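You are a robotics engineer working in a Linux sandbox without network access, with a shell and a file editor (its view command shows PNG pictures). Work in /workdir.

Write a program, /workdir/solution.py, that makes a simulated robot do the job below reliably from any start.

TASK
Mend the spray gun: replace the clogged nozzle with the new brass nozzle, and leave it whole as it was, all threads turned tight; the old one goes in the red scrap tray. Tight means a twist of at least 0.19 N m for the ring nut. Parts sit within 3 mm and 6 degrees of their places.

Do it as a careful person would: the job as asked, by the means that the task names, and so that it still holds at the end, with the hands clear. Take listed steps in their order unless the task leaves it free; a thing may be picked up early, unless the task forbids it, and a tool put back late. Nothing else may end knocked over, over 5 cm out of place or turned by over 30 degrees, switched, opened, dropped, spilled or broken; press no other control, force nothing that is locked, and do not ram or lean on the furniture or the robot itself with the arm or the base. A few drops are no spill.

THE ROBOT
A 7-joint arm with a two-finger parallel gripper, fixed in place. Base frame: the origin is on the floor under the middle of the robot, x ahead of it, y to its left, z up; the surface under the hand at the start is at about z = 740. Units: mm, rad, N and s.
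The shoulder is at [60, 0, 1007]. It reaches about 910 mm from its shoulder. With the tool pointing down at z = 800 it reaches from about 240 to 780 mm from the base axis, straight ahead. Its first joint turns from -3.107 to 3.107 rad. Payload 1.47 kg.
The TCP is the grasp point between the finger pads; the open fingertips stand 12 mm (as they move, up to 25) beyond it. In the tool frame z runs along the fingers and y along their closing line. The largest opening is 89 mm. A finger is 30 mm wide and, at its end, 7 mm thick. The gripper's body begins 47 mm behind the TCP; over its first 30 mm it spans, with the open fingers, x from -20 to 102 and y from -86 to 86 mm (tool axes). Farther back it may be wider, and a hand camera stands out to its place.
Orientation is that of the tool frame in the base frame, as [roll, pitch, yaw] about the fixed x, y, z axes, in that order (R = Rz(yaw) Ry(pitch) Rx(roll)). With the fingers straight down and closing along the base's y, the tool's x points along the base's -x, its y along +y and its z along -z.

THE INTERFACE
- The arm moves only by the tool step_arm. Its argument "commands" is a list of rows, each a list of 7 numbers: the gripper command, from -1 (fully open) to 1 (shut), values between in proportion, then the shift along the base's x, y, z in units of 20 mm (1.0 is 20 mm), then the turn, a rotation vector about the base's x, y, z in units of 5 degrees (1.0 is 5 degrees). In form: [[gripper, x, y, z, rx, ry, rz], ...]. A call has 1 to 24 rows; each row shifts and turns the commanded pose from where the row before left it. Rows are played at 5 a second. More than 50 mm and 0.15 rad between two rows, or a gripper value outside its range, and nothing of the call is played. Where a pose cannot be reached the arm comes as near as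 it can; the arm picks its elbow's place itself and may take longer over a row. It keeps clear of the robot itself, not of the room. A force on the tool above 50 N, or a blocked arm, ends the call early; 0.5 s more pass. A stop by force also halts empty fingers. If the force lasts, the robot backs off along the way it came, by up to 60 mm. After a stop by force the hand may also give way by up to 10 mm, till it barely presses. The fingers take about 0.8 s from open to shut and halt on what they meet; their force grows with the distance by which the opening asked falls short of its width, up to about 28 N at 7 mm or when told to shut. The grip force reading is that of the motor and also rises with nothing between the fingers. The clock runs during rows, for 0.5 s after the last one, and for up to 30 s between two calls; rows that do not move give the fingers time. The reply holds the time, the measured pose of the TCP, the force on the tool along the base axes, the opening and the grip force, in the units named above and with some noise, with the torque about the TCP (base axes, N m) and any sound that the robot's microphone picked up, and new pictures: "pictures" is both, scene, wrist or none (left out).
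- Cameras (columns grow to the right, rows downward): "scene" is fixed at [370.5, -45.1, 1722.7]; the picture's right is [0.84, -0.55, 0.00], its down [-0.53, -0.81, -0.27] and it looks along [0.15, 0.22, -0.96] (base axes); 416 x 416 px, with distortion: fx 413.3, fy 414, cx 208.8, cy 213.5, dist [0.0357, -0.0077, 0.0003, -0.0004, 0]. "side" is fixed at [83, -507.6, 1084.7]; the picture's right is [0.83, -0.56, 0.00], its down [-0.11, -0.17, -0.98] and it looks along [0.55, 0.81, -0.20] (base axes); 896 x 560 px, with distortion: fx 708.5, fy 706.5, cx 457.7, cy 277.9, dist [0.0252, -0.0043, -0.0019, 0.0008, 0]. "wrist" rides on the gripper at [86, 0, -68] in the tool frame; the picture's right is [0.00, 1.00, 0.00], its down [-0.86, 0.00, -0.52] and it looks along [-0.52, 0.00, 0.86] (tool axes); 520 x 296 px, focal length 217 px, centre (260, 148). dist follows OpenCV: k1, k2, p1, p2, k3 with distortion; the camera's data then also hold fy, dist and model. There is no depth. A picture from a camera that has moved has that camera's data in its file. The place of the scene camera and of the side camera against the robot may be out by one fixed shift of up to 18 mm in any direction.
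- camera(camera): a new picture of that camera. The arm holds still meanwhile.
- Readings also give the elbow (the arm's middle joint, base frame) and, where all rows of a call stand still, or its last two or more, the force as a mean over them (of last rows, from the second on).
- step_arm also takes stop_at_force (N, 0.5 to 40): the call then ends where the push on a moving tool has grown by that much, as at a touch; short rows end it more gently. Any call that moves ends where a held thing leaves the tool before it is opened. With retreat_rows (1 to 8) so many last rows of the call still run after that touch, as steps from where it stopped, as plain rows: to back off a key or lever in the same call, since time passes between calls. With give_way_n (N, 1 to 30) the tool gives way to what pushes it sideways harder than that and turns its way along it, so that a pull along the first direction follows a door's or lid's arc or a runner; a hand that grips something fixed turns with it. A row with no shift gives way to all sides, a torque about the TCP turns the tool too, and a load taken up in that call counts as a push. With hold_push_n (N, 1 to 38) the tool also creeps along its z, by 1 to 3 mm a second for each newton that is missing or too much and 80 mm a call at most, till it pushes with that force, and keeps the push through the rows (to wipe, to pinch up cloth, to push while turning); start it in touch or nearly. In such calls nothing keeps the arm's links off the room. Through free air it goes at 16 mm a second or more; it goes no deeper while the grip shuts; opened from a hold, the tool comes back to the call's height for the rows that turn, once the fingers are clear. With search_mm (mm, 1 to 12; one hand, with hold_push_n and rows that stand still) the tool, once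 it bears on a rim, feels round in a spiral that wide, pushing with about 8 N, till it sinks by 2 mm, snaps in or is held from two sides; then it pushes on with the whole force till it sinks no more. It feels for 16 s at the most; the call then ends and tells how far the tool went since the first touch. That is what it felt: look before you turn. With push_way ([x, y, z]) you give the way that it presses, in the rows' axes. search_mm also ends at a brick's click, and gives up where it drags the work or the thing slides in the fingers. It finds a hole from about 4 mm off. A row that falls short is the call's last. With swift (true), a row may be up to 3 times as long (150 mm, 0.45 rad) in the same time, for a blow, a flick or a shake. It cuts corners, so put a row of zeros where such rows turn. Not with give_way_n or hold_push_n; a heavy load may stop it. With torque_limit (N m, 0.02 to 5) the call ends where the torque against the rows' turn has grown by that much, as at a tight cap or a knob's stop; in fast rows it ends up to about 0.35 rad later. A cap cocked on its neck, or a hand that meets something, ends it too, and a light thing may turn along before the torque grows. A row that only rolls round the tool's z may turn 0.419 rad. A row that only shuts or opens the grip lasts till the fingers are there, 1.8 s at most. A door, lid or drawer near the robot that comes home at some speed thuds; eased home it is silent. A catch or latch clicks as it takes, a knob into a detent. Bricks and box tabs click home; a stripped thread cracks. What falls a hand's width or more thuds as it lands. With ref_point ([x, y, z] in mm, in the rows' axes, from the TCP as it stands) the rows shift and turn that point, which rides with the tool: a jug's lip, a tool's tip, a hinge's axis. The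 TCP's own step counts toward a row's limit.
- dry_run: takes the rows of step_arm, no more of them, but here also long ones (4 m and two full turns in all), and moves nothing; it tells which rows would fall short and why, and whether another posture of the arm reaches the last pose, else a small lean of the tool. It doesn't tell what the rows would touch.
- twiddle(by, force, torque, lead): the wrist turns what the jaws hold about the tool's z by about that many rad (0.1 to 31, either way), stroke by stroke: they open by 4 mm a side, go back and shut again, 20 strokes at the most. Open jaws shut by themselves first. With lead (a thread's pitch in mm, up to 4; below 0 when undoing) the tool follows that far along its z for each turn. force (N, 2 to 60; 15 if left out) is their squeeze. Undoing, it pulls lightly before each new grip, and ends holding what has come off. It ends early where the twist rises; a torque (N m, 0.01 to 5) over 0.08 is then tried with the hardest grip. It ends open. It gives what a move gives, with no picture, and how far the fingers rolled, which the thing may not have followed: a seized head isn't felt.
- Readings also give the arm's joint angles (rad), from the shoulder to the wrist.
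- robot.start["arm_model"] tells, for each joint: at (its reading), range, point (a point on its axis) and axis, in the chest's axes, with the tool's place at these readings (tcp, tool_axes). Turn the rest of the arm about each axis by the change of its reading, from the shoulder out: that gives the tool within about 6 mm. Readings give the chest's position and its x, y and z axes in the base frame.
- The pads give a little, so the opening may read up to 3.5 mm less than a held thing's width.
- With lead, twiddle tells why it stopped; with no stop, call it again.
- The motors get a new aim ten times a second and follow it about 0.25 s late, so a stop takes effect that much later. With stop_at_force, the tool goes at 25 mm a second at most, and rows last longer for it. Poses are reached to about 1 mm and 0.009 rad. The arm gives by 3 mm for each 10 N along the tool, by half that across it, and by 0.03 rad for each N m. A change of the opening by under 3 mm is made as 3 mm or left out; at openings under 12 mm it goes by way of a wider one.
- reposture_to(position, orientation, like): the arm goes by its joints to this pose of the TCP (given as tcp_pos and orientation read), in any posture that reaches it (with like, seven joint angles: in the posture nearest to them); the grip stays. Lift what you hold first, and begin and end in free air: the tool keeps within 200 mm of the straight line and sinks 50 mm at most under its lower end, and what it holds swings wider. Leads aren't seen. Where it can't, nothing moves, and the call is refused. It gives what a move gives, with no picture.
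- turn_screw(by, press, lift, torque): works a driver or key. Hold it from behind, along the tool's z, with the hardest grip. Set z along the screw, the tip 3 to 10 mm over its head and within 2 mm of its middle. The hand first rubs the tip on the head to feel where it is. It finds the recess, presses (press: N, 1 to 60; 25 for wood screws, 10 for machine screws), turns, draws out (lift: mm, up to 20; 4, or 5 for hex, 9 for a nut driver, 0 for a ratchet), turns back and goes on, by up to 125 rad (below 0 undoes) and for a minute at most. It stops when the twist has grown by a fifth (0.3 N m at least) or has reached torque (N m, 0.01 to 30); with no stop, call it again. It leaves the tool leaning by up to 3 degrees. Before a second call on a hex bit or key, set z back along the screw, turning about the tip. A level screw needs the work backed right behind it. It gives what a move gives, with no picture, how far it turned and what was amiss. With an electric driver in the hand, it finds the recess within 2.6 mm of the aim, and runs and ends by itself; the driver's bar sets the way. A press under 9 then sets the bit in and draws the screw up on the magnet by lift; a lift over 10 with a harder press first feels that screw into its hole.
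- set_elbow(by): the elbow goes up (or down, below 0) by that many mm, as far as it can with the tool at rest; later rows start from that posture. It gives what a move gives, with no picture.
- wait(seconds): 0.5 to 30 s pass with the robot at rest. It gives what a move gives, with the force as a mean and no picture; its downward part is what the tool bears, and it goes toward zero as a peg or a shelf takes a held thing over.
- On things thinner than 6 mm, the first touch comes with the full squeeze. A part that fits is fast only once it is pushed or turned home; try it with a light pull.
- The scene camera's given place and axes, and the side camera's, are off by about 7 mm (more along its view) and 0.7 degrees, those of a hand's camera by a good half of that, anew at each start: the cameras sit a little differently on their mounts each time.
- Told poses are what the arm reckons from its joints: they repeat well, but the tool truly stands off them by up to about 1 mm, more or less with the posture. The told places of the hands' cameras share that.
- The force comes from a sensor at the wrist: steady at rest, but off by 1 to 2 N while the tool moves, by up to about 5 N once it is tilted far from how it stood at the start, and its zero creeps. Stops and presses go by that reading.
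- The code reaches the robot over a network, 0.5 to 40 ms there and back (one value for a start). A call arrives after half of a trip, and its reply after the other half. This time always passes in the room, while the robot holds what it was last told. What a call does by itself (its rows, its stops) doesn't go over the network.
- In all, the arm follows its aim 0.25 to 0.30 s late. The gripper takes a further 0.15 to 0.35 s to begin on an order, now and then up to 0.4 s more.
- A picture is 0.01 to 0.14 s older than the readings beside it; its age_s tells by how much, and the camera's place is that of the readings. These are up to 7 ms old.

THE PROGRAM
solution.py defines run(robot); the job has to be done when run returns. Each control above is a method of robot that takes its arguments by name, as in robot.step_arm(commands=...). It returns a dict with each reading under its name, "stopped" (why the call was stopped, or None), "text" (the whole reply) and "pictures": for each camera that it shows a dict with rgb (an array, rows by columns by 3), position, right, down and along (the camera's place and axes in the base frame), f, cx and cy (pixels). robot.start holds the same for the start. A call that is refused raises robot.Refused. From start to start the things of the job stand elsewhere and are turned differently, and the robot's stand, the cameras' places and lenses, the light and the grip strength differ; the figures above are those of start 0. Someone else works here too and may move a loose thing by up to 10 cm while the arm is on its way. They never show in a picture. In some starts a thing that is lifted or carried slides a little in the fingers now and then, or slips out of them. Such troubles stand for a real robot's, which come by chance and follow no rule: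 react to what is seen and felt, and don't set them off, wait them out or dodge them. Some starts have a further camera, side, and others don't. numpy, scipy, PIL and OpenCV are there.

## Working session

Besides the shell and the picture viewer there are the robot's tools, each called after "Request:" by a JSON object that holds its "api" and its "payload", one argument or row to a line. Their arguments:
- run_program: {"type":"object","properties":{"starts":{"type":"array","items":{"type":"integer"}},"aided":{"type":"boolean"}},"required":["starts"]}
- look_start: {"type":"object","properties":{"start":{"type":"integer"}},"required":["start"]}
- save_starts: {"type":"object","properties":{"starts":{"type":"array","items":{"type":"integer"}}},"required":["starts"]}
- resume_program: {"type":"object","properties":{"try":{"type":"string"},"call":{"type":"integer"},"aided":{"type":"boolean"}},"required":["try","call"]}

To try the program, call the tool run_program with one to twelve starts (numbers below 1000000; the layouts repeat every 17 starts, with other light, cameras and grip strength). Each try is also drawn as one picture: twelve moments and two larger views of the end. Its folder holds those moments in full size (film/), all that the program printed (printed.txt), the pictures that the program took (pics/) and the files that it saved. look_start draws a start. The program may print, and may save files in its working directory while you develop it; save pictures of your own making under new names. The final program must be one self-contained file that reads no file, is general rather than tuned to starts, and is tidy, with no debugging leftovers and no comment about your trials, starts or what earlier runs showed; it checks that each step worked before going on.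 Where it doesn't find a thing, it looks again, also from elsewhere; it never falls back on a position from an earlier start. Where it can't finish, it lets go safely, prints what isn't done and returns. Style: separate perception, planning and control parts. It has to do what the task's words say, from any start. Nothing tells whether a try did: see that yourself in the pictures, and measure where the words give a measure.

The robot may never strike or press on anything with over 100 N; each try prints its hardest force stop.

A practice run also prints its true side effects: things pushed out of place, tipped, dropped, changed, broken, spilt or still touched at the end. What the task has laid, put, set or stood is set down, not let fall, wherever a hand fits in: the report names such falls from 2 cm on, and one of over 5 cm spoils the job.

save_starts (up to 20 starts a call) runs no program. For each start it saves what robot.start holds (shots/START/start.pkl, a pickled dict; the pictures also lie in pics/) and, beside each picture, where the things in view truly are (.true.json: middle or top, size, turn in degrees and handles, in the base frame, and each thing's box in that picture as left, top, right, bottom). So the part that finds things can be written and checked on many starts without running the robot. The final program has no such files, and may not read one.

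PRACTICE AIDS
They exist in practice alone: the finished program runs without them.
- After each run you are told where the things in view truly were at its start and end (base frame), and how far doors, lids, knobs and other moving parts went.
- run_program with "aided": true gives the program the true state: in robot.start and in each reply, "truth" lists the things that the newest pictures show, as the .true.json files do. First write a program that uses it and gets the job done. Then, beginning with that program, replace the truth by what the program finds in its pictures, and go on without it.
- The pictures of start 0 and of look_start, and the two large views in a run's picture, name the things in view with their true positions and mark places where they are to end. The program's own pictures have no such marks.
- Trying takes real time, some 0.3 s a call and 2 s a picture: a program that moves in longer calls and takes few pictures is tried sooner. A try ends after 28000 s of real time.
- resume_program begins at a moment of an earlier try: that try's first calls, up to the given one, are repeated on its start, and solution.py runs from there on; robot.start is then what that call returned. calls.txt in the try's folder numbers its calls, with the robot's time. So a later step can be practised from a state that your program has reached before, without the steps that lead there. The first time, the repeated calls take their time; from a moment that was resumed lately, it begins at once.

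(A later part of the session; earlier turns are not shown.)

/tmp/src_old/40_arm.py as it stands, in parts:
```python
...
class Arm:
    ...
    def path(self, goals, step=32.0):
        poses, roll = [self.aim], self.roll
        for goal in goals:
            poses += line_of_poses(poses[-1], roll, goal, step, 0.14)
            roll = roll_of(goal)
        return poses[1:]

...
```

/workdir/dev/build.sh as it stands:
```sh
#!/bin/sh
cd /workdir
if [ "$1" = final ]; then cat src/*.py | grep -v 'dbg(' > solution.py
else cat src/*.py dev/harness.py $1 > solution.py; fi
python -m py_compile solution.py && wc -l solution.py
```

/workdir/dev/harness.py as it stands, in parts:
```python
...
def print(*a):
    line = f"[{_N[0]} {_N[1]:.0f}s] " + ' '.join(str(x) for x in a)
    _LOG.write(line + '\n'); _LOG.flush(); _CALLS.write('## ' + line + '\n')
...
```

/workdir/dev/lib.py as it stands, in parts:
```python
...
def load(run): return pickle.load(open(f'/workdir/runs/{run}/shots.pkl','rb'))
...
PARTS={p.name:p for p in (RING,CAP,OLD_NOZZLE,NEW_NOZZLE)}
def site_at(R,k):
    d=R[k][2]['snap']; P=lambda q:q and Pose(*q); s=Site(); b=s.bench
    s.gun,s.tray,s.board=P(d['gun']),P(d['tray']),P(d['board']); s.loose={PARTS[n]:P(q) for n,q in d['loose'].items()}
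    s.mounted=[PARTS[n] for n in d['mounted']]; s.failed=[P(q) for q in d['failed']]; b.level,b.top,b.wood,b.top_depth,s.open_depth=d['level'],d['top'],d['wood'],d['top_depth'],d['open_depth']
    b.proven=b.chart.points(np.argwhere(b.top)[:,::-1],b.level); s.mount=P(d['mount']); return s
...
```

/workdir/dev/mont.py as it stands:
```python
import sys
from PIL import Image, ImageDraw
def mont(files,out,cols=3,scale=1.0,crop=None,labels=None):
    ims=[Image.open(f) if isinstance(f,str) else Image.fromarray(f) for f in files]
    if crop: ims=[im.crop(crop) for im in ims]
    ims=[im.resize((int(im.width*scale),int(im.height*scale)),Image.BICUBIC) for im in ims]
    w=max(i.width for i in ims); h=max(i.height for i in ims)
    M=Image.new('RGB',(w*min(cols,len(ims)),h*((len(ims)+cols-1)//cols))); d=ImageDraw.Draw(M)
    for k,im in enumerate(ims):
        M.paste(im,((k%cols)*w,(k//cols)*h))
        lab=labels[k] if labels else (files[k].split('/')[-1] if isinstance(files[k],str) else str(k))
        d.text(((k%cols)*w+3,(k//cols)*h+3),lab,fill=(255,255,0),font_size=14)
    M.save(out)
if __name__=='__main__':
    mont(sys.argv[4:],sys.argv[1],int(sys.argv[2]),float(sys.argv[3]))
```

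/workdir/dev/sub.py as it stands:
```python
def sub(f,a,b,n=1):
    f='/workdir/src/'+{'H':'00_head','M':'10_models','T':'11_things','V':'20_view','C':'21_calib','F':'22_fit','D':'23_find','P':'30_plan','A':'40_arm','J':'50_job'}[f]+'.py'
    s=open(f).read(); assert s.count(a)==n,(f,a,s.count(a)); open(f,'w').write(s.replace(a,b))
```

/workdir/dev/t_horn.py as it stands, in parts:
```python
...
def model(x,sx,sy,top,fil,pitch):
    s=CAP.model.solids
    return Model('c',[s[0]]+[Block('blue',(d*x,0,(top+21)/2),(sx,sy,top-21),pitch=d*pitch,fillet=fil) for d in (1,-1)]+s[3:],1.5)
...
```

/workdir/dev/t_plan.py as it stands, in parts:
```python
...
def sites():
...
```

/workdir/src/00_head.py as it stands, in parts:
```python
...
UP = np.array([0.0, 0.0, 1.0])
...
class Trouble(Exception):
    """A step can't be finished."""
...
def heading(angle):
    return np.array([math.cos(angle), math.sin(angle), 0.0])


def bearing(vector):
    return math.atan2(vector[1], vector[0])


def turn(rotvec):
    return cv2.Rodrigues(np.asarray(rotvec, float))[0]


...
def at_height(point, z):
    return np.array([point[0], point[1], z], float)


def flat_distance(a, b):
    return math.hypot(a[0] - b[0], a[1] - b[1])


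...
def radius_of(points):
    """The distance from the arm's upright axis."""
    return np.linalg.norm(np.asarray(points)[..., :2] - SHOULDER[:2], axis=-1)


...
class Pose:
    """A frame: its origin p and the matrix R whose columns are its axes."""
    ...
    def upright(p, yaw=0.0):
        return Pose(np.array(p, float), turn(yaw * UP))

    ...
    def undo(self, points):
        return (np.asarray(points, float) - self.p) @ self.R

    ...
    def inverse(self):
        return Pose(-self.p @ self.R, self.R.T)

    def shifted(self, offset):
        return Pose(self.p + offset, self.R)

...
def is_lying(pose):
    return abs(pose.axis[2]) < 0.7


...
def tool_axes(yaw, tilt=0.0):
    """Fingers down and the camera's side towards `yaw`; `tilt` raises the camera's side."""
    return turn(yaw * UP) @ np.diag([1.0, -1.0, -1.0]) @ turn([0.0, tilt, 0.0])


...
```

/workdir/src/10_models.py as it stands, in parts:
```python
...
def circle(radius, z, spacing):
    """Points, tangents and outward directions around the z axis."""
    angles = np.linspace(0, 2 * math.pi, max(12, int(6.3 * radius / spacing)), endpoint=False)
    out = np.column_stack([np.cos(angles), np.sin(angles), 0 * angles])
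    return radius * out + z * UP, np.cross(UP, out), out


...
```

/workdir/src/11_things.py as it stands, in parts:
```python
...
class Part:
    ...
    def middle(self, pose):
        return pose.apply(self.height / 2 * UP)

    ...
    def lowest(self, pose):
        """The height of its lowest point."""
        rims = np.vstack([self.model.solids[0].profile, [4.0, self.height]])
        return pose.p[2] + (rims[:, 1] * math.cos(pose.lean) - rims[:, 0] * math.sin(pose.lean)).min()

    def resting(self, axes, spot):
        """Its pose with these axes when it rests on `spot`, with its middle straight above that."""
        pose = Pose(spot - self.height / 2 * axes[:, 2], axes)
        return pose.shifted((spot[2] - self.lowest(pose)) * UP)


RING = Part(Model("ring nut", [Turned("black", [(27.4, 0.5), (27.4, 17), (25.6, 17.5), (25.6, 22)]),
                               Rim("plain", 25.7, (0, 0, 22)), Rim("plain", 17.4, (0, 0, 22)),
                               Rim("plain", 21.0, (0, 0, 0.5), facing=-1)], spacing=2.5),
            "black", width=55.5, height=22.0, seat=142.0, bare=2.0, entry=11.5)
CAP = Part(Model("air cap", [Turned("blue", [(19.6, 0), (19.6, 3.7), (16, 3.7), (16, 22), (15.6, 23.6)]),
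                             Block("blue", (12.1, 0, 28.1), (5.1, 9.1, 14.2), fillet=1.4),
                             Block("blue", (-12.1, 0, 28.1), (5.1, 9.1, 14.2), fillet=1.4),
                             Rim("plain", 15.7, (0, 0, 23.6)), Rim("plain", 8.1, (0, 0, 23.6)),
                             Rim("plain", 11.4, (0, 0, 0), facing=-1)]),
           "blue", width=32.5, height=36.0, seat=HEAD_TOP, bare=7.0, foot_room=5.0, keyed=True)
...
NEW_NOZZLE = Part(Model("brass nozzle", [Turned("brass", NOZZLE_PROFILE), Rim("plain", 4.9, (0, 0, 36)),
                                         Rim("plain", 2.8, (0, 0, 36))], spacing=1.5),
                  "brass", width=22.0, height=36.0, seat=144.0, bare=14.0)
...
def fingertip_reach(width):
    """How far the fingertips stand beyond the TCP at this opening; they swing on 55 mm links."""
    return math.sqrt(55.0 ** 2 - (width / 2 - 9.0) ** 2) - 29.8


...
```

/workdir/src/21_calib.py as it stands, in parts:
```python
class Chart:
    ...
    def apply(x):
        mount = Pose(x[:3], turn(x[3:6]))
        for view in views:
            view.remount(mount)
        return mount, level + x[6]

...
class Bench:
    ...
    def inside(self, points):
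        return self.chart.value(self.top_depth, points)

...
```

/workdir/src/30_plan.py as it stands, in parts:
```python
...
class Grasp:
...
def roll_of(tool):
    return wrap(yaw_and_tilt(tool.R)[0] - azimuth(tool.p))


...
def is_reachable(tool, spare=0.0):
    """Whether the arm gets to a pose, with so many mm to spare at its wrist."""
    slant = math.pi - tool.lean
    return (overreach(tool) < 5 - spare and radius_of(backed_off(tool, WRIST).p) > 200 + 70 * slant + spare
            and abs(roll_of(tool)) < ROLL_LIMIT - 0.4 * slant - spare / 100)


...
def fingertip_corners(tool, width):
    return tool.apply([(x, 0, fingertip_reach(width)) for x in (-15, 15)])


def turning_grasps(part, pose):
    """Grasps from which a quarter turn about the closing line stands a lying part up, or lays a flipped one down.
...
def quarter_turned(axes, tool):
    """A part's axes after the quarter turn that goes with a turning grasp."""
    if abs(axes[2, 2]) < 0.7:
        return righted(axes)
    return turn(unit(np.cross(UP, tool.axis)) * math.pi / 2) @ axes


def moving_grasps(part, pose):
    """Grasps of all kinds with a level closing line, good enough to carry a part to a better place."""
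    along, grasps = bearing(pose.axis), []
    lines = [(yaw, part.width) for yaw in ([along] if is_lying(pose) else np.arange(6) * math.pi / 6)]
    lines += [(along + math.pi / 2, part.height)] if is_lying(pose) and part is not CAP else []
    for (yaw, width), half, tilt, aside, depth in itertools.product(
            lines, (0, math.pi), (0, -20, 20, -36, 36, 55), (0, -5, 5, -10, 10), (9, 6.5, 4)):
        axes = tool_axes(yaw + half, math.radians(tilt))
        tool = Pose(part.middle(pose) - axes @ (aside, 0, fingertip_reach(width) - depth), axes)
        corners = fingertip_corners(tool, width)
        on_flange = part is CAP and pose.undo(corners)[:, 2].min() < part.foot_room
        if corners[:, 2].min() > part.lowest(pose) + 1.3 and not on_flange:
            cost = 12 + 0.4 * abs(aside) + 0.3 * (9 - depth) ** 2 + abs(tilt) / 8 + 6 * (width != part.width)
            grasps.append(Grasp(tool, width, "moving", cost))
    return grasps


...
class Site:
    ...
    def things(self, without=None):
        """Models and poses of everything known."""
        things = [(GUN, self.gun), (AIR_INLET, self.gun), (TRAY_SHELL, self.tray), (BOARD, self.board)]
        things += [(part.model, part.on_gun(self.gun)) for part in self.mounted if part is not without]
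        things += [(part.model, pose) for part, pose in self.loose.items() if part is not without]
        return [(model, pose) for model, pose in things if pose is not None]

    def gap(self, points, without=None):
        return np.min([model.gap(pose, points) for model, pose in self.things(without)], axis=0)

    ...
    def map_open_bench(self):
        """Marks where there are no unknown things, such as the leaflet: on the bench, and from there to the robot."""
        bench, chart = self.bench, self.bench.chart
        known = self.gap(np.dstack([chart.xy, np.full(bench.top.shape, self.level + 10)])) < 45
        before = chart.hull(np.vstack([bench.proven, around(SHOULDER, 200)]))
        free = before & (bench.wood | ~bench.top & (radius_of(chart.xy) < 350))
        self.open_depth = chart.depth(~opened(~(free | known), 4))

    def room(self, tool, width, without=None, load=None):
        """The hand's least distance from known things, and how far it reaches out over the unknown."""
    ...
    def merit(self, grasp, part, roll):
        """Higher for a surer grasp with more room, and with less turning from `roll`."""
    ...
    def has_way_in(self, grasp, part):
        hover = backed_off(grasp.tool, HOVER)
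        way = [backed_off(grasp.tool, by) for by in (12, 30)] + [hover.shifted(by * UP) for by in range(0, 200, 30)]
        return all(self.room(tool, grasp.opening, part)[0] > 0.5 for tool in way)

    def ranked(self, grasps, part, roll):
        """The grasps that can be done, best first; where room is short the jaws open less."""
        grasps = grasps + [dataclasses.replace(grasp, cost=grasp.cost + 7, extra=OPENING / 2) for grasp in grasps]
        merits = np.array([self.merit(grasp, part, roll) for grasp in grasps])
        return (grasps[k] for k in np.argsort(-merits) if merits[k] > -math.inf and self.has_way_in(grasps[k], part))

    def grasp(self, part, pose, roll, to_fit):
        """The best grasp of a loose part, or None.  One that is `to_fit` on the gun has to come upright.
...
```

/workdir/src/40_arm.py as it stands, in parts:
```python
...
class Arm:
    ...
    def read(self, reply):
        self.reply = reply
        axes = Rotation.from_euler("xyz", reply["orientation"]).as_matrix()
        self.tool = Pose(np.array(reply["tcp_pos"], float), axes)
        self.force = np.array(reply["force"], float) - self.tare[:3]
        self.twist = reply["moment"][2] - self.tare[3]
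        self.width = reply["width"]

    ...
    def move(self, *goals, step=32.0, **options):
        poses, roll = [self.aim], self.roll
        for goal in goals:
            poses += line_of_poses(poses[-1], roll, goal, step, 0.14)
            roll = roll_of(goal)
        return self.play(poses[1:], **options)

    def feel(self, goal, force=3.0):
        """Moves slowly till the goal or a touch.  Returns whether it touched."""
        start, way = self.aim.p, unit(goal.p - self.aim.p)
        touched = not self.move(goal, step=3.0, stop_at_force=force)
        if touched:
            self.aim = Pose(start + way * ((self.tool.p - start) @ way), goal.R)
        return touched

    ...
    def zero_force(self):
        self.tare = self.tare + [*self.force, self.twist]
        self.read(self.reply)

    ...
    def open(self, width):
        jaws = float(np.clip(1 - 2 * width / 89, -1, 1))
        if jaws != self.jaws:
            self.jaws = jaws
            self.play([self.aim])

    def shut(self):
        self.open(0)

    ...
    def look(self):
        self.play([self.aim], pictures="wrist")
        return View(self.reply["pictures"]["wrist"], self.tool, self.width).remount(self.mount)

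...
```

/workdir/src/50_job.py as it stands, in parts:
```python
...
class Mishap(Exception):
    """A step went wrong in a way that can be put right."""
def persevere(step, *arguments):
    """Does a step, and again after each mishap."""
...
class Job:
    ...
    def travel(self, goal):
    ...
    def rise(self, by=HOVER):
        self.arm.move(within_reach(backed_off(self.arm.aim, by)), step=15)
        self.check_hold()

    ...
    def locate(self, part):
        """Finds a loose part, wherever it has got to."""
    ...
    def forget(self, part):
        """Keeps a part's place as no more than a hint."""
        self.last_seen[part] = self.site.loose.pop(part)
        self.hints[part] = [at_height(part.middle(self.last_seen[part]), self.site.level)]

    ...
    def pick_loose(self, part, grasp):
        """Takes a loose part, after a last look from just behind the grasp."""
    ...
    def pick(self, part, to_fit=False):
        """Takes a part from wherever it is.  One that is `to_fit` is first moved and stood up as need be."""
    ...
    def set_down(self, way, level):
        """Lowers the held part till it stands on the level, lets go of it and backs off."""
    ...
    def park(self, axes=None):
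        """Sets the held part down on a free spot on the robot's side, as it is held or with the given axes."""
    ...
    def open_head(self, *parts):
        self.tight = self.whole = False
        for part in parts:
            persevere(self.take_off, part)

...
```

View /tmp/m.png

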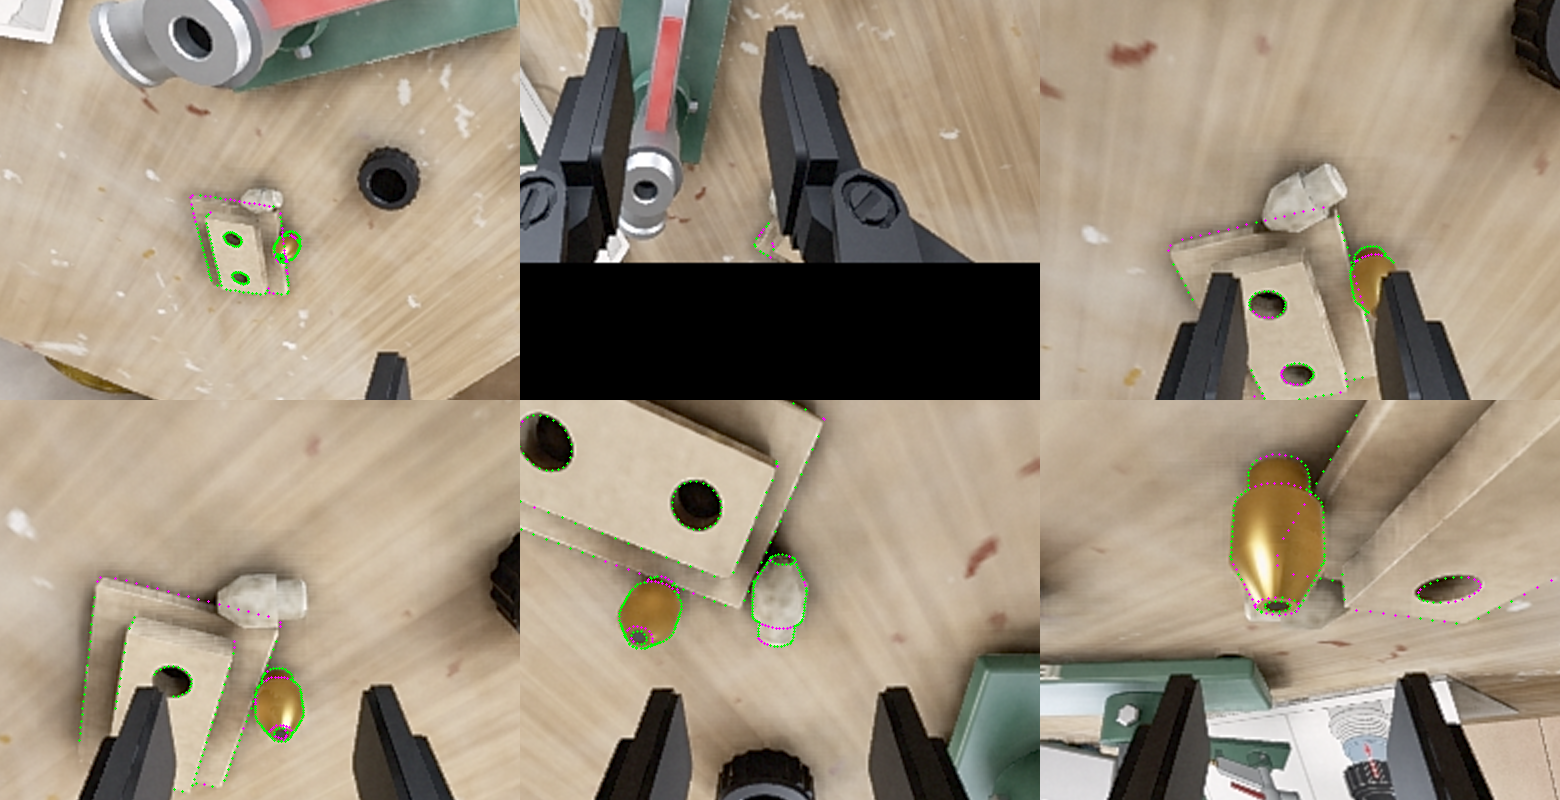

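```bash
cd /workdir && sed -n '/^class Model/,$p' src/10_models.py; grep -n "def gap" -A12 src/10_models.py | head -60
```

```text
class Model:
    """A thing made of solids; its origin is the middle of its foot."""
    name: str
    solids: list
    spacing: float = 2.0

    def gap(self, pose, points):
        return np.min([s.gap((pose * s.place).undo(points)) for s in self.solids], axis=0)

    def hides(self, pose, points, eye, margin):
        hidden = np.zeros(len(points), bool)
        for solid in self.solids:
            frame = pose * solid.place
            hidden |= solid.hides(frame.undo(points), frame.undo(eye), margin)
        return hidden

    def outline(self, pose, eye):
        """Points, tangents, outward directions and colours of the edges that can be seen from `eye`."""
        parts, colours = [], []
        for solid in self.solids:
            frame = pose * solid.place
            rows = solid.outline(frame.undo(eye), self.spacing) @ frame.R.T
            rows[:, 0] += frame.p
            parts.append(rows)
            colours += [solid.colour] * len(rows)
        rows = np.concatenate(parts)
        seen = ~self.hides(pose, rows[:, 0], eye, -0.3)
        return rows[seen, 0], rows[seen, 1], rows[seen, 2], np.array(colours)[seen]


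24:    def gap(self, points):
25-        """Signed distance from the solid, near enough, of points in its own frame.  A mere edge has no body."""
26-        return np.full(points.shape[:-1], np.inf)
27-
28-    def hides(self, points, eye, margin):
29-        """Whether the solid, grown by `margin`, lies between each point and the eye."""
30-        way = eye - points + 1e-9
31-        first, second = (self.low - margin - points) / way, (self.high + margin - points) / way
32-        enter = np.maximum(np.minimum(first, second).max(-1), 0)
33-        leave = np.minimum(np.maximum(first, second).min(-1), 1)
34-        hidden = enter < leave
35-        shares = enter[hidden, None] + (leave - enter)[hidden, None] * np.linspace(0.02, 0.98, 25)
36-        along = points[hidden, None] + shares[..., None] * way[hidden, None]
--
49:    def gap(self, points):
50-        beyond = np.abs(points) - self.high + self.fillet
51-        return np.linalg.norm(np.maximum(beyond, 0), axis=-1) + np.minimum(beyond.max(-1), 0) - self.fillet
52-
53-    def outline(self, eye, spacing):
54-        """Rows of point, tangent and outward direction along the outline seen from `eye`."""
55-        rows = []
56-        for k, (s, t) in itertools.product(range(3), itertools.product((-1, 1), repeat=2)):
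57-            along, first, second = np.eye(3)[k], s * np.eye(3)[k - 1], t * np.eye(3)[k - 2]
58-            middle = (first + second) * self.high
59-            if ((eye - middle) @ first) * ((eye - middle) @ second) < 0:
60-                out = unit(np.cross(along, eye - middle))
61-                middle += self.fillet * (out * np.sign(out @ (first + second)) - first - second)
--
76:    def gap(self, points):
77-        radius, z = np.hypot(points[..., 0], points[..., 1]), points[..., 2]
78-        aside = radius - np.interp(z, self.profile[:, 1], self.profile[:, 0])
79-        beyond = np.maximum(self.low[2] - z, z - self.high[2])
80-        return np.hypot(np.maximum(aside, 0), np.maximum(beyond, 0)) + np.minimum(np.maximum(aside, beyond), 0)
81-
82-    def outline(self, eye, spacing):
83-        """Rows of point, tangent and outward direction along the outline seen from `eye`."""
84-        steps = np.diff(self.profile, axis=0)
85-        normals = np.vstack([[0, -1], unit(steps[:, ::-1] * [1, -1]), [0, 1]])
86-        rows = []
87-        for (radius, z), below, above in zip(self.profile, normals, normals[1:]):
88-            if below[0] * above[1] - below[1] * above[0] > 0:
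--
123:    def gap(self, pose, points):
124-        return np.min([s.gap((pose * s.place).undo(points)) for s in self.solids], axis=0)
125-
126-    def hides(self, pose, points, eye, margin):
127-        hidden = np.zeros(len(points), bool)
128-        for solid in self.solids:
129-            frame = pose * solid.place
130-            hidden |= solid.hides(frame.undo(points), frame.undo(eye), margin)
131-        return hidden
132-
133-    def outline(self, pose, eye):
134-        """Points, tangents, outward directions and colours of the edges that can be seen from `eye`."""
135-        parts, colours = [], []
```

```bash
cd /workdir && cat > dev/t_hem.py <<'E'
# parts that have rolled against something: how much room does the best grasp have?
import sys; sys.path.insert(0,'/workdir/dev')
from lib import *
import lib, collections
from multiprocessing import Pool
def surface(part):
    pr=part.model.solids[0].profile; zs=np.arange(0,pr[-1,1]+.1,2.); rs=np.interp(zs,pr[:,1],pr[:,0])
    if part is CAP: zs=np.append(zs,[28,35]); rs=np.append(rs,[12,12])
    return np.vstack([circle(r,z,3)[0] for r,z in zip(rs,zs)])
def make(job):
    run,c,seed=job; rng=np.random.default_rng(seed); out=[]
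    for k in range(4):
        s=site_at([(0,0,c)],0); s.loose={}
        part=[NEW_NOZZLE,NEW_NOZZLE,CAP,[NEW_NOZZLE,RING][seed%2]][k]; P=surface(part)
        for _ in range(3000):
            start=at_height(s.gun.p+rng.normal(0,130,3),s.level); yaw=rng.uniform(0,6.3)
            axes=turn(yaw*UP)@(turn([0,math.radians(101 if part is CAP else 90),0]) if part is not RING else np.eye(3))
            pose=part.resting(axes,start)
            if s.gap(pose.apply(P)).min()<5 or not 330<radius_of(start)<700: continue
            way=heading(yaw+rng.choice([-1,1])*math.pi/2)
            for _ in range(40):
                g=s.gap(pose.apply(P)).min()
                if g<0.5 or flat_distance(part.middle(pose),start)>120: break
                pose=pose.shifted(way*min(g,20))
            if g<0.5 and radius_of(pose.p)<700: out.append((run,part.name,(pose.p,pose.R))); break
    return out
def one(c):
    run,name,p=c; s=site_at([(0,0,S[run])],0); s.map_open_bench(); s.failed=[]; s.loose={}; part=PARTS[name]; pose=Pose(*p)
    near=min(s.things(),key=lambda t:t[0].gap(t[1],part.middle(pose)[None])[0])[0].name
    t=time.process_time(); g=s.grasp(part,pose,0.0,False)
    return run,name,near,(round(float(s.room(g.tool,g.opening,part)[0]),1) if g else -1),s.gun.undo(part.middle(pose)).round(),round(radius_of(pose.p)),time.process_time()-t
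S={k:v for k,v in pickle.load(open('/workdir/dev/sites.pkl','rb')).items() if v}
if __name__=='__main__':
    f='/workdir/dev/hem.pkl'
    if not os.path.exists(f): pickle.dump([r for o in Pool(2).map(make,[(k,v,i) for i,(k,v) in enumerate(S.items())],1) for r in o],open(f,'wb'))
    out=Pool(2).map(one,pickle.load(open(f,'rb')),2)
    for key in sorted({r[1:3] for r in out}):
        g=np.array([r[3] for r in out if r[1:3]==key]); print(key,len(g),'none',(g<0).sum(),'tight',((g>=0)&(g<2)).sum())
    print('cpu',np.percentile([r[-1] for r in out],[50,90,100]))
    if len(sys.argv)>1:
        for r in out:
            if r[3]<2: print(r[:-1])
E
time python3 dev/t_hem.py v
```

```text
('air cap', 'scrap tray') 6 none 4 tight 0
('air cap', 'spares board') 5 none 0 tight 3
('air cap', 'spray gun') 24 none 15 tight 2
('brass nozzle', 'scrap tray') 10 none 6 tight 2
('brass nozzle', 'spares board') 14 none 4 tight 2
('brass nozzle', 'spray gun') 64 none 31 tight 19
('ring nut', 'scrap tray') 5 none 0 tight 0
('ring nut', 'spares board') 2 none 0 tight 0
('ring nut', 'spray gun') 10 none 0 tight 0
cpu [0.11 0.38 0.44]
('020_start103', 'brass nozzle', 'spray gun', -1, array([ -0., -66.,  10.]), 553)
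('020_start103', 'air cap', 'spray gun', -1, array([-94.,  67.,  16.]), 673)
('020_start33', 'brass nozzle', 'spray gun', -1, array([-88., -24.,  11.]), 598)
('020_start33', 'brass nozzle', 'spray gun', -1, array([ 2., 65., 11.]), 597)
('020_start33', 'air cap', 'spray gun', -1, array([66., 68., 17.]), 523)
('020_start34', 'brass nozzle', 'spray gun', 0.9, array([ 3., 63., 11.]), 560)
('020_start34', 'brass nozzle', 'spray gun', 0.7, array([ 87., -62.,  11.]), 417)
('020_start34', 'brass nozzle', 'spray gun', 1.7, array([135., -67.,  11.]), 401)
('020_start35', 'brass nozzle', 'spray gun', 1.2, array([-84., -61.,  11.]), 559)
('020_start36', 'brass nozzle', 'spares board', 0.8, array([-162., -125.,   11.]), 552)
('020_start37', 'brass nozzle', 'spray gun', -1, array([ 39., -64.,  11.]), 416)
('020_start37', 'air cap', 'spray gun', -1, array([-24., -69.,  16.]), 403)
('020_start38', 'brass nozzle', 'spray gun', -1, array([61., 68., 10.]), 568)
('020_start38', 'air cap', 'spray gun', -1, array([49., 72., 16.]), 570)
('020_start39', 'brass nozzle', 'spray gun', 1.6, array([172.,  21.,  11.]), 401)
('020_start39', 'brass nozzle', 'spray gun', -1, array([19., 64., 11.]), 544)
('021_start40', 'brass nozzle', 'spray gun', 1.6, array([69., 70., 11.]), 627)
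('021_start40', 'brass nozzle', 'spray gun', -1, array([ 53., -64.,  11.]), 591)
('021_start40', 'air cap', 'scrap tray', -1, array([205., 106.,  16.]), 592)
('021_start40', 'brass nozzle', 'spray gun', -1, array([ 62., -64.,  11.]), 580)
('021_start41', 'brass nozzle', 'scrap tray', -1, array([171., 213.,  10.]), 470)
('021_start41', 'air cap', 'spray gun', -1, array([-67., -70.,  16.]), 608)
('021_start42', 'air cap', 'spray gun', 1.1, array([128., -78.,  16.]), 637)
('021_start42', 'brass nozzle', 'spray gun', -1, array([ -2., -69.,  11.]), 558)
('021_start43', 'brass nozzle', 'spray gun', -1, array([41., 62., 11.]), 643)
('021_start43', 'brass nozzle', 'spray gun', -1, array([  1., -64.,  11.]), 503)
('021_start43', 'air cap', 'spray gun', 1.2, array([81., 78., 17.]), 661)
('021_start44', 'brass nozzle', 'spray gun', 0.7, array([93., 68., 11.]), 510)
('021_start44', 'brass nozzle', 'spray gun', 1.6, array([174.,   7.,  11.]), 456)
('021_start44', 'air cap', 'spray gun', -1, array([-26.,  75.,  16.]), 538)
('021_start44', 'brass nozzle', 'spray gun', -1, array([-49.,  69.,  11.]), 532)
('021_start46', 'brass nozzle', 'spray gun', 1.3, array([-94.,  -3.,  11.]), 543)
('021_start46', 'brass nozzle', 'spray gun', -1, array([ 48., -64.,  11.]), 461)
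('021_start47', 'brass nozzle', 'spares board', -1, array([-61., 186.,  11.]), 694)
('021_start47', 'air cap', 'scrap tray', -1, array([ 133., -115.,   17.]), 477)
('021_start47', 'brass nozzle', 'spray gun', 1.0, array([-38., -70.,  11.]), 439)
('021_start48', 'brass nozzle', 'spray gun', 0.6, array([-80.,  65.,  10.]), 578)
('021_start48', 'brass nozzle', 'spray gun', -1, array([  8., -70.,  10.]), 414)
('021_start48', 'air cap', 'spares board', 0.7, array([-139.,   17.,   16.]), 567)
('021_start49', 'brass nozzle', 'spares board', -1, array([-150.,   44.,   11.]), 535)
('021_start49', 'brass nozzle', 'spray gun', 0.7, array([-92.,  48.,  11.]), 568)
('021_start50', 'brass nozzle', 'scrap tray', 0.6, array([125., 128.,  11.]), 549)
('021_start50', 'brass nozzle', 'spray gun', -1, array([ 15., -68.,  11.]), 517)
('021_start51', 'brass nozzle', 'spray gun', -1, array([ 24., -65.,  11.]), 409)
('021_start51', 'brass nozzle', 'spares board', -1, array([-135.,   38.,   11.]), 572)
('021_start51', 'air cap', 'spray gun', -1, array([ 38., -70.,  17.]), 403)
('021_start51', 'brass nozzle', 'scrap tray', -1, array([308., -33.,  11.]), 470)
('024_start52', 'brass nozzle', 'spray gun', -1, array([-35., -64.,  11.]), 558)
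('024_start52', 'brass nozzle', 'scrap tray', 0.8, array([ 222., -139.,   11.]), 570)
('024_start52', 'air cap', 'spray gun', -1, array([175., -24.,  17.]), 675)
('024_start53', 'brass nozzle', 'spares board', 1.5, array([-186.,  -17.,   11.]), 655)
('024_start53', 'brass nozzle', 'spray gun', -1, array([-44., -64.,  11.]), 600)
('024_start53', 'air cap', 'spray gun', -1, array([ 64., -67.,  17.]), 605)
('024_start53', 'brass nozzle', 'spray gun', -1, array([-37., -69.,  11.]), 586)
('024_start54', 'brass nozzle', 'spray gun', -1, array([-90.,  31.,  11.]), 534)
('024_start54', 'brass nozzle', 'spares board', -1, array([-176.,   84.,   11.]), 596)
('024_start54', 'air cap', 'spray gun', -1, array([ 88., -74.,  17.]), 417)
('024_start55', 'brass nozzle', 'spray gun', 1.1, array([ 85., -63.,  11.]), 445)
('024_start55', 'brass nozzle', 'spray gun', -1, array([-5., 63., 11.]), 604)
('024_start55', 'air cap', 'scrap tray', -1, array([125., 172.,  17.]), 633)
('024_start55', 'brass nozzle', 'spray gun', 1.4, array([ 85., -69.,  11.]), 450)
('024_start56', 'brass nozzle', 'spray gun', -1, array([ 89., -65.,  11.]), 388)
('024_start56', 'air cap', 'scrap tray', -1, array([  0., 206.,  17.]), 671)
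('024_start57', 'brass nozzle', 'scrap tray', -1, array([194.,  88.,  11.]), 576)
('024_start57', 'air cap', 'spray gun', -1, array([142.,  75.,  17.]), 603)
('024_start58', 'brass nozzle', 'spray gun', -1, array([49., 68., 11.]), 537)
('024_start58', 'brass nozzle', 'scrap tray', -1, array([ 62., 145.,  11.]), 553)
('024_start59', 'brass nozzle', 'spray gun', -1, array([-1., 64., 11.]), 618)
('024_start59', 'brass nozzle', 'spray gun', -1, array([40., 65., 11.]), 640)
('024_start59', 'air cap', 'spray gun', -1, array([-20.,  70.,  17.]), 630)
('024_start59', 'brass nozzle', 'spray gun', -1, array([ 3., 71., 11.]), 617)
('024_start60', 'brass nozzle', 'spray gun', 0.9, array([ 30., -63.,  11.]), 517)
('024_start60', 'air cap', 'spray gun', -1, array([-2., 74., 17.]), 639)
('024_start61', 'brass nozzle', 'spray gun', -1, array([53., 64., 11.]), 524)
('024_start61', 'brass nozzle', 'spray gun', 0.9, array([-31., -71.,  11.]), 417)
('024_start61', 'air cap', 'spray gun', -1, array([128., -71.,  16.]), 382)
('024_start62', 'brass nozzle', 'scrap tray', -1, array([ 309., -167.,   11.]), 545)
('024_start62', 'brass nozzle', 'spray gun', -1, array([ 49., -64.,  11.]), 608)
('024_start63', 'brass nozzle', 'spray gun', 1.3, array([87., 68., 10.]), 596)
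('024_start63', 'air cap', 'spray gun', -1, array([ -8., -68.,  16.]), 463)
('024_start63', 'brass nozzle', 'scrap tray', -1, array([ 151., -114.,   10.]), 460)
('025_start64', 'brass nozzle', 'spray gun', -1, array([-22.,  71.,  11.]), 581)
('025_start65', 'brass nozzle', 'spray gun', 1.8, array([130., -69.,  11.]), 383)
('025_start65', 'brass nozzle', 'spray gun', 0.8, array([46., 68., 11.]), 564)
('025_start66', 'air cap', 'spares board', 0.8, array([-147.,   34.,   16.]), 532)
('025_start67', 'brass nozzle', 'spray gun', -1, array([-68., -63.,  10.]), 591)
('025_start67', 'air cap', 'spares board', 1.8, array([-116., -131.,   16.]), 601)
('025_start67', 'brass nozzle', 'spray gun', -1, array([ 26., -69.,  10.]), 507)
real	0m25.601s
user	0m41.962s
sys	0m1.323s
```

```bash
cd /workdir && cp -r src /tmp/src_before_pinch && cat > /tmp/ed.py <<'E'
exec(open('/workdir/dev/sub.py').read())
sub('P','''    along, grasps = bearing(pose.axis), []
    lines = [(yaw, part.width) for yaw in ([along] if is_lying(pose) else np.arange(6) * math.pi / 6)]
    lines += [(along + math.pi / 2, part.height)] if is_lying(pose) and part is not CAP else []
    for (yaw, width), half, tilt, aside, depth in itertools.product(
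            lines, (0, math.pi), (0, -20, 20, -36, 36, 55), (0, -5, 5, -10, 10), (9, 6.5, 4)):
        axes = tool_axes(yaw + half, math.radians(tilt))
        tool = Pose(part.middle(pose) - axes @ (aside, 0, fingertip_reach(width) - depth), axes)
        corners = fingertip_corners(tool, width)
        on_flange = part is CAP and pose.undo(corners)[:, 2].min() < part.foot_room
        if corners[:, 2].min() > part.lowest(pose) + 1.3 and not on_flange:
            cost = 12 + 0.4 * abs(aside) + 0.3 * (9 - depth) ** 2 + abs(tilt) / 8 + 6 * (width != part.width)
            grasps.append(Grasp(tool, width, "moving", cost))
    return grasps
''','''    grasps, lowest = [], part.lowest(pose)
    for (yaw, ends, dislike), half, tilt, aside, depth in itertools.product(
            pinches(part, pose), (0, math.pi), (0, -20, 20, -36, 36, 55), (0, -5, 5, -10, 10), (9, 6.5, 4)):
        axes = tool_axes(yaw + half, math.radians(tilt))
        width = abs((ends[1] - ends[0]) @ axes[:, 1])
        tool = Pose(ends.mean(0) - axes @ (aside, 0, fingertip_reach(width) - depth), axes)
        corners = fingertip_corners(tool, width)
        on_pads = np.all(tool.undo(ends) * [[1], [1]] < (13.5, 99, fingertip_reach(width) - 2.5)) and tool.undo(ends)[:, 0].min() > -13.5
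        on_flange = part is CAP and not dislike and pose.undo(corners)[:, 2].min() < part.foot_room
        if corners[:, 2].min() > lowest + 1.3 and on_pads and not on_flange:
            cost = 12 + 0.4 * abs(aside) + 0.3 * (9 - depth) ** 2 + abs(tilt) / 8 + dislike
            grasps.append(Grasp(tool, width, "moving", cost))
    return grasps
''')
sub('P','''def moving_grasps(part, pose):
''','''def pinches(part, pose):
    """Ways to pinch a part: the hand's yaw, the two places that the pads meet, and how much it is disliked.

    A part that has rolled against something may leave room only for a pinch along it or askew.
    """
    along, found = bearing(pose.axis), []
    for yaw in [along] if is_lying(pose) else np.arange(6) * math.pi / 6:
        found.append((yaw, part.middle(pose) + np.outer((-0.5, 0.5), part.width * heading(yaw + math.pi / 2)), 0))
    outline = part.model.outline(pose, pose.p + 2000 * UP)[0]
    for yaw in along + np.arange(12) * math.pi / 12 if is_lying(pose) else ():
        across = outline @ heading(yaw + math.pi / 2)
        ends = np.array([outline[abs(across - end) < 0.7].mean(0) for end in (across.min(), across.max())])
        found.append((yaw, ends, 6 + 0.3 * abs((ends[1] - ends[0]) @ heading(yaw))))
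    return found


def moving_grasps(part, pose):
''')
E
python3 /tmp/ed.py; time python3 dev/t_hem.py v
```

```text
('air cap', 'scrap tray') 6 none 0 tight 0
('air cap', 'spares board') 5 none 0 tight 0
('air cap', 'spray gun') 24 none 0 tight 3
('brass nozzle', 'scrap tray') 10 none 1 tight 1
('brass nozzle', 'spares board') 14 none 0 tight 0
('brass nozzle', 'spray gun') 64 none 7 tight 16
('ring nut', 'scrap tray') 5 none 0 tight 0
('ring nut', 'spares board') 2 none 0 tight 0
('ring nut', 'spray gun') 10 none 0 tight 0
cpu [0.57 0.84 0.97]
('020_start33', 'brass nozzle', 'spray gun', 1.9, array([-88., -24.,  11.]), 598)
('020_start33', 'brass nozzle', 'spray gun', 1.2, array([ 2., 65., 11.]), 597)
('020_start33', 'air cap', 'spray gun', 1.0, array([66., 68., 17.]), 523)
('020_start34', 'brass nozzle', 'spray gun', 1.7, array([135., -67.,  11.]), 401)
('020_start35', 'brass nozzle', 'spray gun', 1.2, array([-84., -61.,  11.]), 559)
('020_start37', 'brass nozzle', 'spray gun', 1.6, array([ 39., -64.,  11.]), 416)
('020_start37', 'air cap', 'spray gun', 0.7, array([-24., -69.,  16.]), 403)
('020_start39', 'brass nozzle', 'spray gun', 1.6, array([172.,  21.,  11.]), 401)
('021_start40', 'brass nozzle', 'spray gun', 1.6, array([69., 70., 11.]), 627)
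('021_start43', 'brass nozzle', 'spray gun', -1, array([41., 62., 11.]), 643)
('021_start44', 'brass nozzle', 'spray gun', 1.6, array([174.,   7.,  11.]), 456)
('021_start46', 'brass nozzle', 'spray gun', 1.3, array([-94.,  -3.,  11.]), 543)
('021_start47', 'brass nozzle', 'spray gun', 1.0, array([-38., -70.,  11.]), 439)
('021_start48', 'brass nozzle', 'spray gun', -1, array([  8., -70.,  10.]), 414)
('021_start51', 'brass nozzle', 'spray gun', -1, array([ 24., -65.,  11.]), 409)
('021_start51', 'brass nozzle', 'scrap tray', -1, array([308., -33.,  11.]), 470)
('024_start53', 'brass nozzle', 'spray gun', -1, array([-37., -69.,  11.]), 586)
('024_start54', 'brass nozzle', 'spray gun', 1.6, array([-90.,  31.,  11.]), 534)
('024_start55', 'brass nozzle', 'spray gun', 0.8, array([-5., 63., 11.]), 604)
('024_start59', 'brass nozzle', 'spray gun', 0.7, array([-1., 64., 11.]), 618)
('024_start59', 'brass nozzle', 'spray gun', 1.9, array([40., 65., 11.]), 640)
('024_start59', 'brass nozzle', 'spray gun', -1, array([ 3., 71., 11.]), 617)
('024_start60', 'air cap', 'spray gun', 1.9, array([-2., 74., 17.]), 639)
('024_start61', 'brass nozzle', 'spray gun', 0.9, array([-31., -71.,  11.]), 417)
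('024_start63', 'brass nozzle', 'scrap tray', 1.5, array([ 151., -114.,   10.]), 460)
('025_start64', 'brass nozzle', 'spray gun', -1, array([-22.,  71.,  11.]), 581)
('025_start65', 'brass nozzle', 'spray gun', 1.8, array([130., -69.,  11.]), 383)
('025_start65', 'brass nozzle', 'spray gun', -1, array([46., 68., 11.]), 564)
real	0m57.300s
user	1m44.881s
sys	0m1.170s
```

```bash
cd /workdir && cat > /tmp/ed.py <<'E'
exec(open('/workdir/dev/sub.py').read())
sub('P','''        corners = fingertip_corners(tool, width)
        on_pads = np.all(tool.undo(ends) * [[1], [1]] < (13.5, 99, fingertip_reach(width) - 2.5)) and tool.undo(ends)[:, 0].min() > -13.5
''','''        corners, touch = fingertip_corners(tool, width), tool.undo(ends)
        on_pads = np.abs(touch[:, 0]).max() < 13.5 and touch[:, 2].max() < fingertip_reach(width) - 2.5
''')
sub('P','(0, -5, 5, -10, 10), (9, 6.5, 4)','(0, -4, 4, -8, 8, -12, 12), (9, 6.5, 4)')
E
python3 /tmp/ed.py; time python3 dev/t_hem.py
cat > dev/x_hem.py <<'E'


# ---- staging: push a lying part against the plate, the tray or the board, then have the job take it up ----
def _stage(job, part, rng):
    arm, site = job.arm, job.site
    if part not in site.loose: job.locate(part)
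    pose = site.loose[part]
    if not is_lying(pose):
        g = next(site.ranked(turning_grasps(part, pose), part, arm.roll), None)
        if g is None:
            job.pick(part); job.park(); raise Mishap('staging: moved')
        job.pick_loose(part, g); job.park(quarter_turned(pose.R, g.tool)); job.forget(part)
    job.pick(part)
    held = arm.tool * job.load.pose
    if not is_lying(held): job.park(); job.forget(part); raise Mishap('staging: not lying')
    for _ in range(3000):
        frame, half = [(site.gun * Pose.upright((40, 0, 0)), (114.5, 51.5))] * 3 and [(site.gun * Pose.upright((40, 0, 0)), (114.5, 51.5)), (site.gun * Pose.upright((40, 0, 0)), (114.5, 51.5)), (site.tray, (57.5, 48)), (site.board or site.tray, (55, 40) if site.board else (57.5, 48))][rng.integers(4)]
        k = int(rng.random() < half[0] / sum(half)); sgn = rng.choice([-1, 1]); q = np.zeros(3); q[k] = sgn * half[k]; q[1 - k] = rng.uniform(-1, 1) * (half[1 - k] - 15)
        wall, n = at_height(frame.apply(q), site.level), sgn * frame.R[:, k]
        yaw = bearing(n) + rng.choice([-1, 1]) * math.pi / 2 + rng.uniform(-0.5, 0.5)
        way = Grasp(part.resting(turn((yaw - bearing(held.axis)) * UP) @ held.R, wall + 48 * n) * job.load.pose.inverse(), job.load.grasp.width)
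        if site.merit(way, part, roll_of(way.tool)) < 15 or not site.has_way_in(way, part) or site.bench.inside(wall + 90 * n) < 0: continue
        z = fingertip_reach(0) + 4
        for hy in (bearing(n) + math.pi / 2, bearing(n) - math.pi / 2):
            T = [Pose(wall + d * n + z * UP, tool_axes(hy)) for d in (88, 60, (22 if part is not CAP else 38) + 9)]
            if all(is_reachable(t, 10) and site.room(t, 0, part)[0] > 2 and site.room(t.shifted(50 * UP), 0, part)[0] > 2 for t in T): break
        else: continue
        break
    else: raise Trouble('no staging')
    job.set_down(way, site.level)
    job.forget(part); arm.shut()
    job.travel(T[0].shifted(50 * UP)); arm.zero_force(); arm.feel(T[0]); arm.feel(T[2], force=2.5); arm.move(arm.aim.shifted(8 * n), step=5); job.rise(); arm.open(50)
    job.hints[part] = [wall + 15 * n]
    t = next((t for t in arm.look() and arm.reply['truth'] if t['name'] == part.name), None)
    print('STAGED', part.name, t and (round(float((np.array(t['centre']) - wall) @ n)), site.gun.undo(t['centre']).round(), t['tilt']))
def _mend(job):
    rng = np.random.default_rng(int(np.asarray(job.arm.robot.start['pictures']['wrist']['rgb'], float).sum()))
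    persevere(job.get_bearings); persevere(job.locate, NEW_NOZZLE); job.open_head(RING, CAP)
    parts = [NEW_NOZZLE, CAP]
    for part in [NEW_NOZZLE, CAP, NEW_NOZZLE, NEW_NOZZLE, CAP, NEW_NOZZLE]:
        if part not in parts: continue
        try: persevere(_stage, job, part, rng)
        except Trouble as t:
            print('STAGING FAILED', t); parts.remove(part)
            if job.load: return
            continue
        try:
            persevere(lambda: (job.pick(part), job.park())); job.forget(part); job.locate(part); print('FREED', part.name)
        except Trouble as t:
            print('NOT FREED', part.name, t); parts.remove(part)
            if job.load: return
Job.mend = _mend
E
dev/build.sh dev/x_hem.py
```

```text
('air cap', 'scrap tray') 6 none 0 tight 0
('air cap', 'spares board') 5 none 0 tight 0
('air cap', 'spray gun') 24 none 0 tight 2
('brass nozzle', 'scrap tray') 10 none 0 tight 0
('brass nozzle', 'spares board') 14 none 0 tight 0
('brass nozzle', 'spray gun') 64 none 6 tight 13
('ring nut', 'scrap tray') 5 none 0 tight 0
('ring nut', 'spares board') 2 none 0 tight 0
('ring nut', 'spray gun') 10 none 0 tight 1
cpu [0.72 0.97 1.14]
2109 solution.py
real	1m3.863s
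user	2m1.844s
sys	0m0.928s
```

Request:
{"api": "run_program", "payload": {
  "starts": [79,80,82,83],
  "aided": true
}}

```text
start 79: the program ran to its end; ended at 1048 s after 454 calls; force stops 0; side effects: gun scrap was pushed out of place; picture: runs/027_start79/film.png
truly, at the start (base frame, mm): plaster spray gun middle [727.0, 134.0, 818.0], turned -84.0 degrees; brass nozzle middle [614.0, 452.0, 751.0], turned 173.0 degrees; air cap middle [722.0, 174.0, 914.0], turned -84.0 degrees; ring nut middle [722.0, 174.0, 893.0], turned -84.0 degrees; clogged nozzle middle [722.0, 174.0, 902.0], turned -84.0 degrees; gun scrap top [647.0, -129.0, 744.0], turned -93.0 degrees
truly, at the end (base frame, mm): plaster spray gun middle [745.0, 140.0, 818.0], turned -73.0 degrees; brass nozzle middle [515.0, -99.0, 751.0], turned -2.0 degrees; air cap middle [462.0, 303.0, 757.0], turned 178.0 degrees; ring nut middle [590.0, 125.0, 751.0], turned -150.0 degrees; clogged nozzle middle [734.0, 178.0, 902.0], turned -73.0 degrees; gun scrap top [664.0, 34.0, 753.0], turned -49.0 degrees; red scrap tray middle [663.0, 34.0, 761.0], turned -49.0 degrees; blue work shorts middle [794.0, -326.0, 773.0], its own corners (two of the hem, then the upper outer ends) [[784.0, -372.0, 741.0], [913.0, -363.0, 741.0], [912.0, -259.0, 746.0], [764.0, -233.0, 742.0]], the middle of its top edge [870.0, -306.0, 741.0], 18% lying open

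start 80: the program ran to its end; ended at 984 s after 418 calls; force stops 0; side effects: gun scrap was pushed out of place; picture: runs/027_start80/film.png
truly, at the start (base frame, mm): plaster spray gun middle [572.0, 149.0, 818.0], turned -69.0 degrees; brass nozzle middle [615.0, 436.0, 767.0], turned 94.0 degrees; air cap middle [557.0, 187.0, 914.0], turned -69.0 degrees; ring nut middle [557.0, 187.0, 893.0], turned -69.0 degrees; clogged nozzle middle [557.0, 187.0, 902.0], turned -69.0 degrees; gun scrap top [533.0, -62.0, 744.0], turned -77.0 degrees; red scrap tray middle [533.0, -62.0, 752.0], turned -77.0 degrees
truly, at the end (base frame, mm): plaster spray gun middle [577.0, 175.0, 818.0], turned -75.0 degrees; brass nozzle middle [508.0, 140.0, 751.0], turned 21.0 degrees; air cap middle [366.0, 280.0, 758.0], turned 127.0 degrees; ring nut middle [405.0, 144.0, 751.0], turned -132.0 degrees; clogged nozzle middle [567.0, 213.0, 902.0], turned -60.0 degrees; gun scrap top [465.0, 299.0, 753.0], turned 75.0 degrees; red scrap tray middle [464.0, 300.0, 761.0], turned 75.0 degrees; spares board middle [573.0, 388.0, 751.0], turned -90.0 degrees

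start 82: the program ran to its end; ended at 1154 s after 498 calls; force stops 0; side effects: gun scrap was pushed out of place; picture: runs/027_start82/film.png
truly, at the start (base frame, mm): plaster spray gun middle [519.0, 157.0, 818.0], turned -90.0 degrees; brass nozzle middle [554.0, 348.0, 758.0], turned 131.0 degrees; air cap middle [519.0, 197.0, 914.0], turned -90.0 degrees; ring nut middle [519.0, 197.0, 893.0], turned -90.0 degrees; clogged nozzle middle [519.0, 197.0, 902.0], turned -90.0 degrees; gun scrap top [548.0, -73.0, 744.0], turned -121.0 degrees
truly, at the end (base frame, mm): plaster spray gun middle [544.0, 177.0, 818.0], turned -78.0 degrees; brass nozzle middle [365.0, 301.0, 751.0], turned -159.0 degrees; air cap middle [391.0, 425.0, 758.0], turned -51.0 degrees; ring nut middle [364.0, 176.0, 751.0], turned -154.0 degrees; clogged nozzle middle [535.0, 216.0, 902.0], turned -79.0 degrees; gun scrap top [470.0, 132.0, 755.0], turned -88.0 degrees; red scrap tray middle [468.0, 132.0, 763.0], turned -88.0 degrees; spares board middle [540.0, 414.0, 751.0], turned -70.0 degrees

start 83: the program ran to its end; ended at 1041 s after 430 calls; force stops 0; side effects: gun scrap was pushed out of place; picture: runs/027_start83/film.png
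truly, at the start (base frame, mm): plaster spray gun middle [683.0, -59.0, 818.0], turned -52.0 degrees; brass nozzle middle [582.0, 238.0, 758.0], turned 10.0 degrees; air cap middle [658.0, -27.0, 914.0], turned -52.0 degrees; ring nut middle [658.0, -27.0, 893.0], turned -52.0 degrees; clogged nozzle middle [658.0, -27.0, 902.0], turned -52.0 degrees; gun scrap top [621.0, -281.0, 744.0], turned -86.0 degrees; spares board middle [626.0, 184.0, 751.0], turned -94.0 degrees
truly, at the end (base frame, mm): plaster spray gun middle [683.0, -59.0, 818.0], turned -52.0 degrees; brass nozzle middle [490.0, 226.0, 751.0], turned 113.0 degrees; air cap middle [436.0, -188.0, 757.0], turned -172.0 degrees; ring nut middle [515.0, -74.0, 751.0], turned -125.0 degrees; clogged nozzle middle [658.0, -27.0, 902.0], turned -52.0 degrees; gun scrap top [512.0, -150.0, 755.0], turned 11.0 degrees; red scrap tray middle [512.0, -152.0, 763.0], turned 11.0 degrees
```

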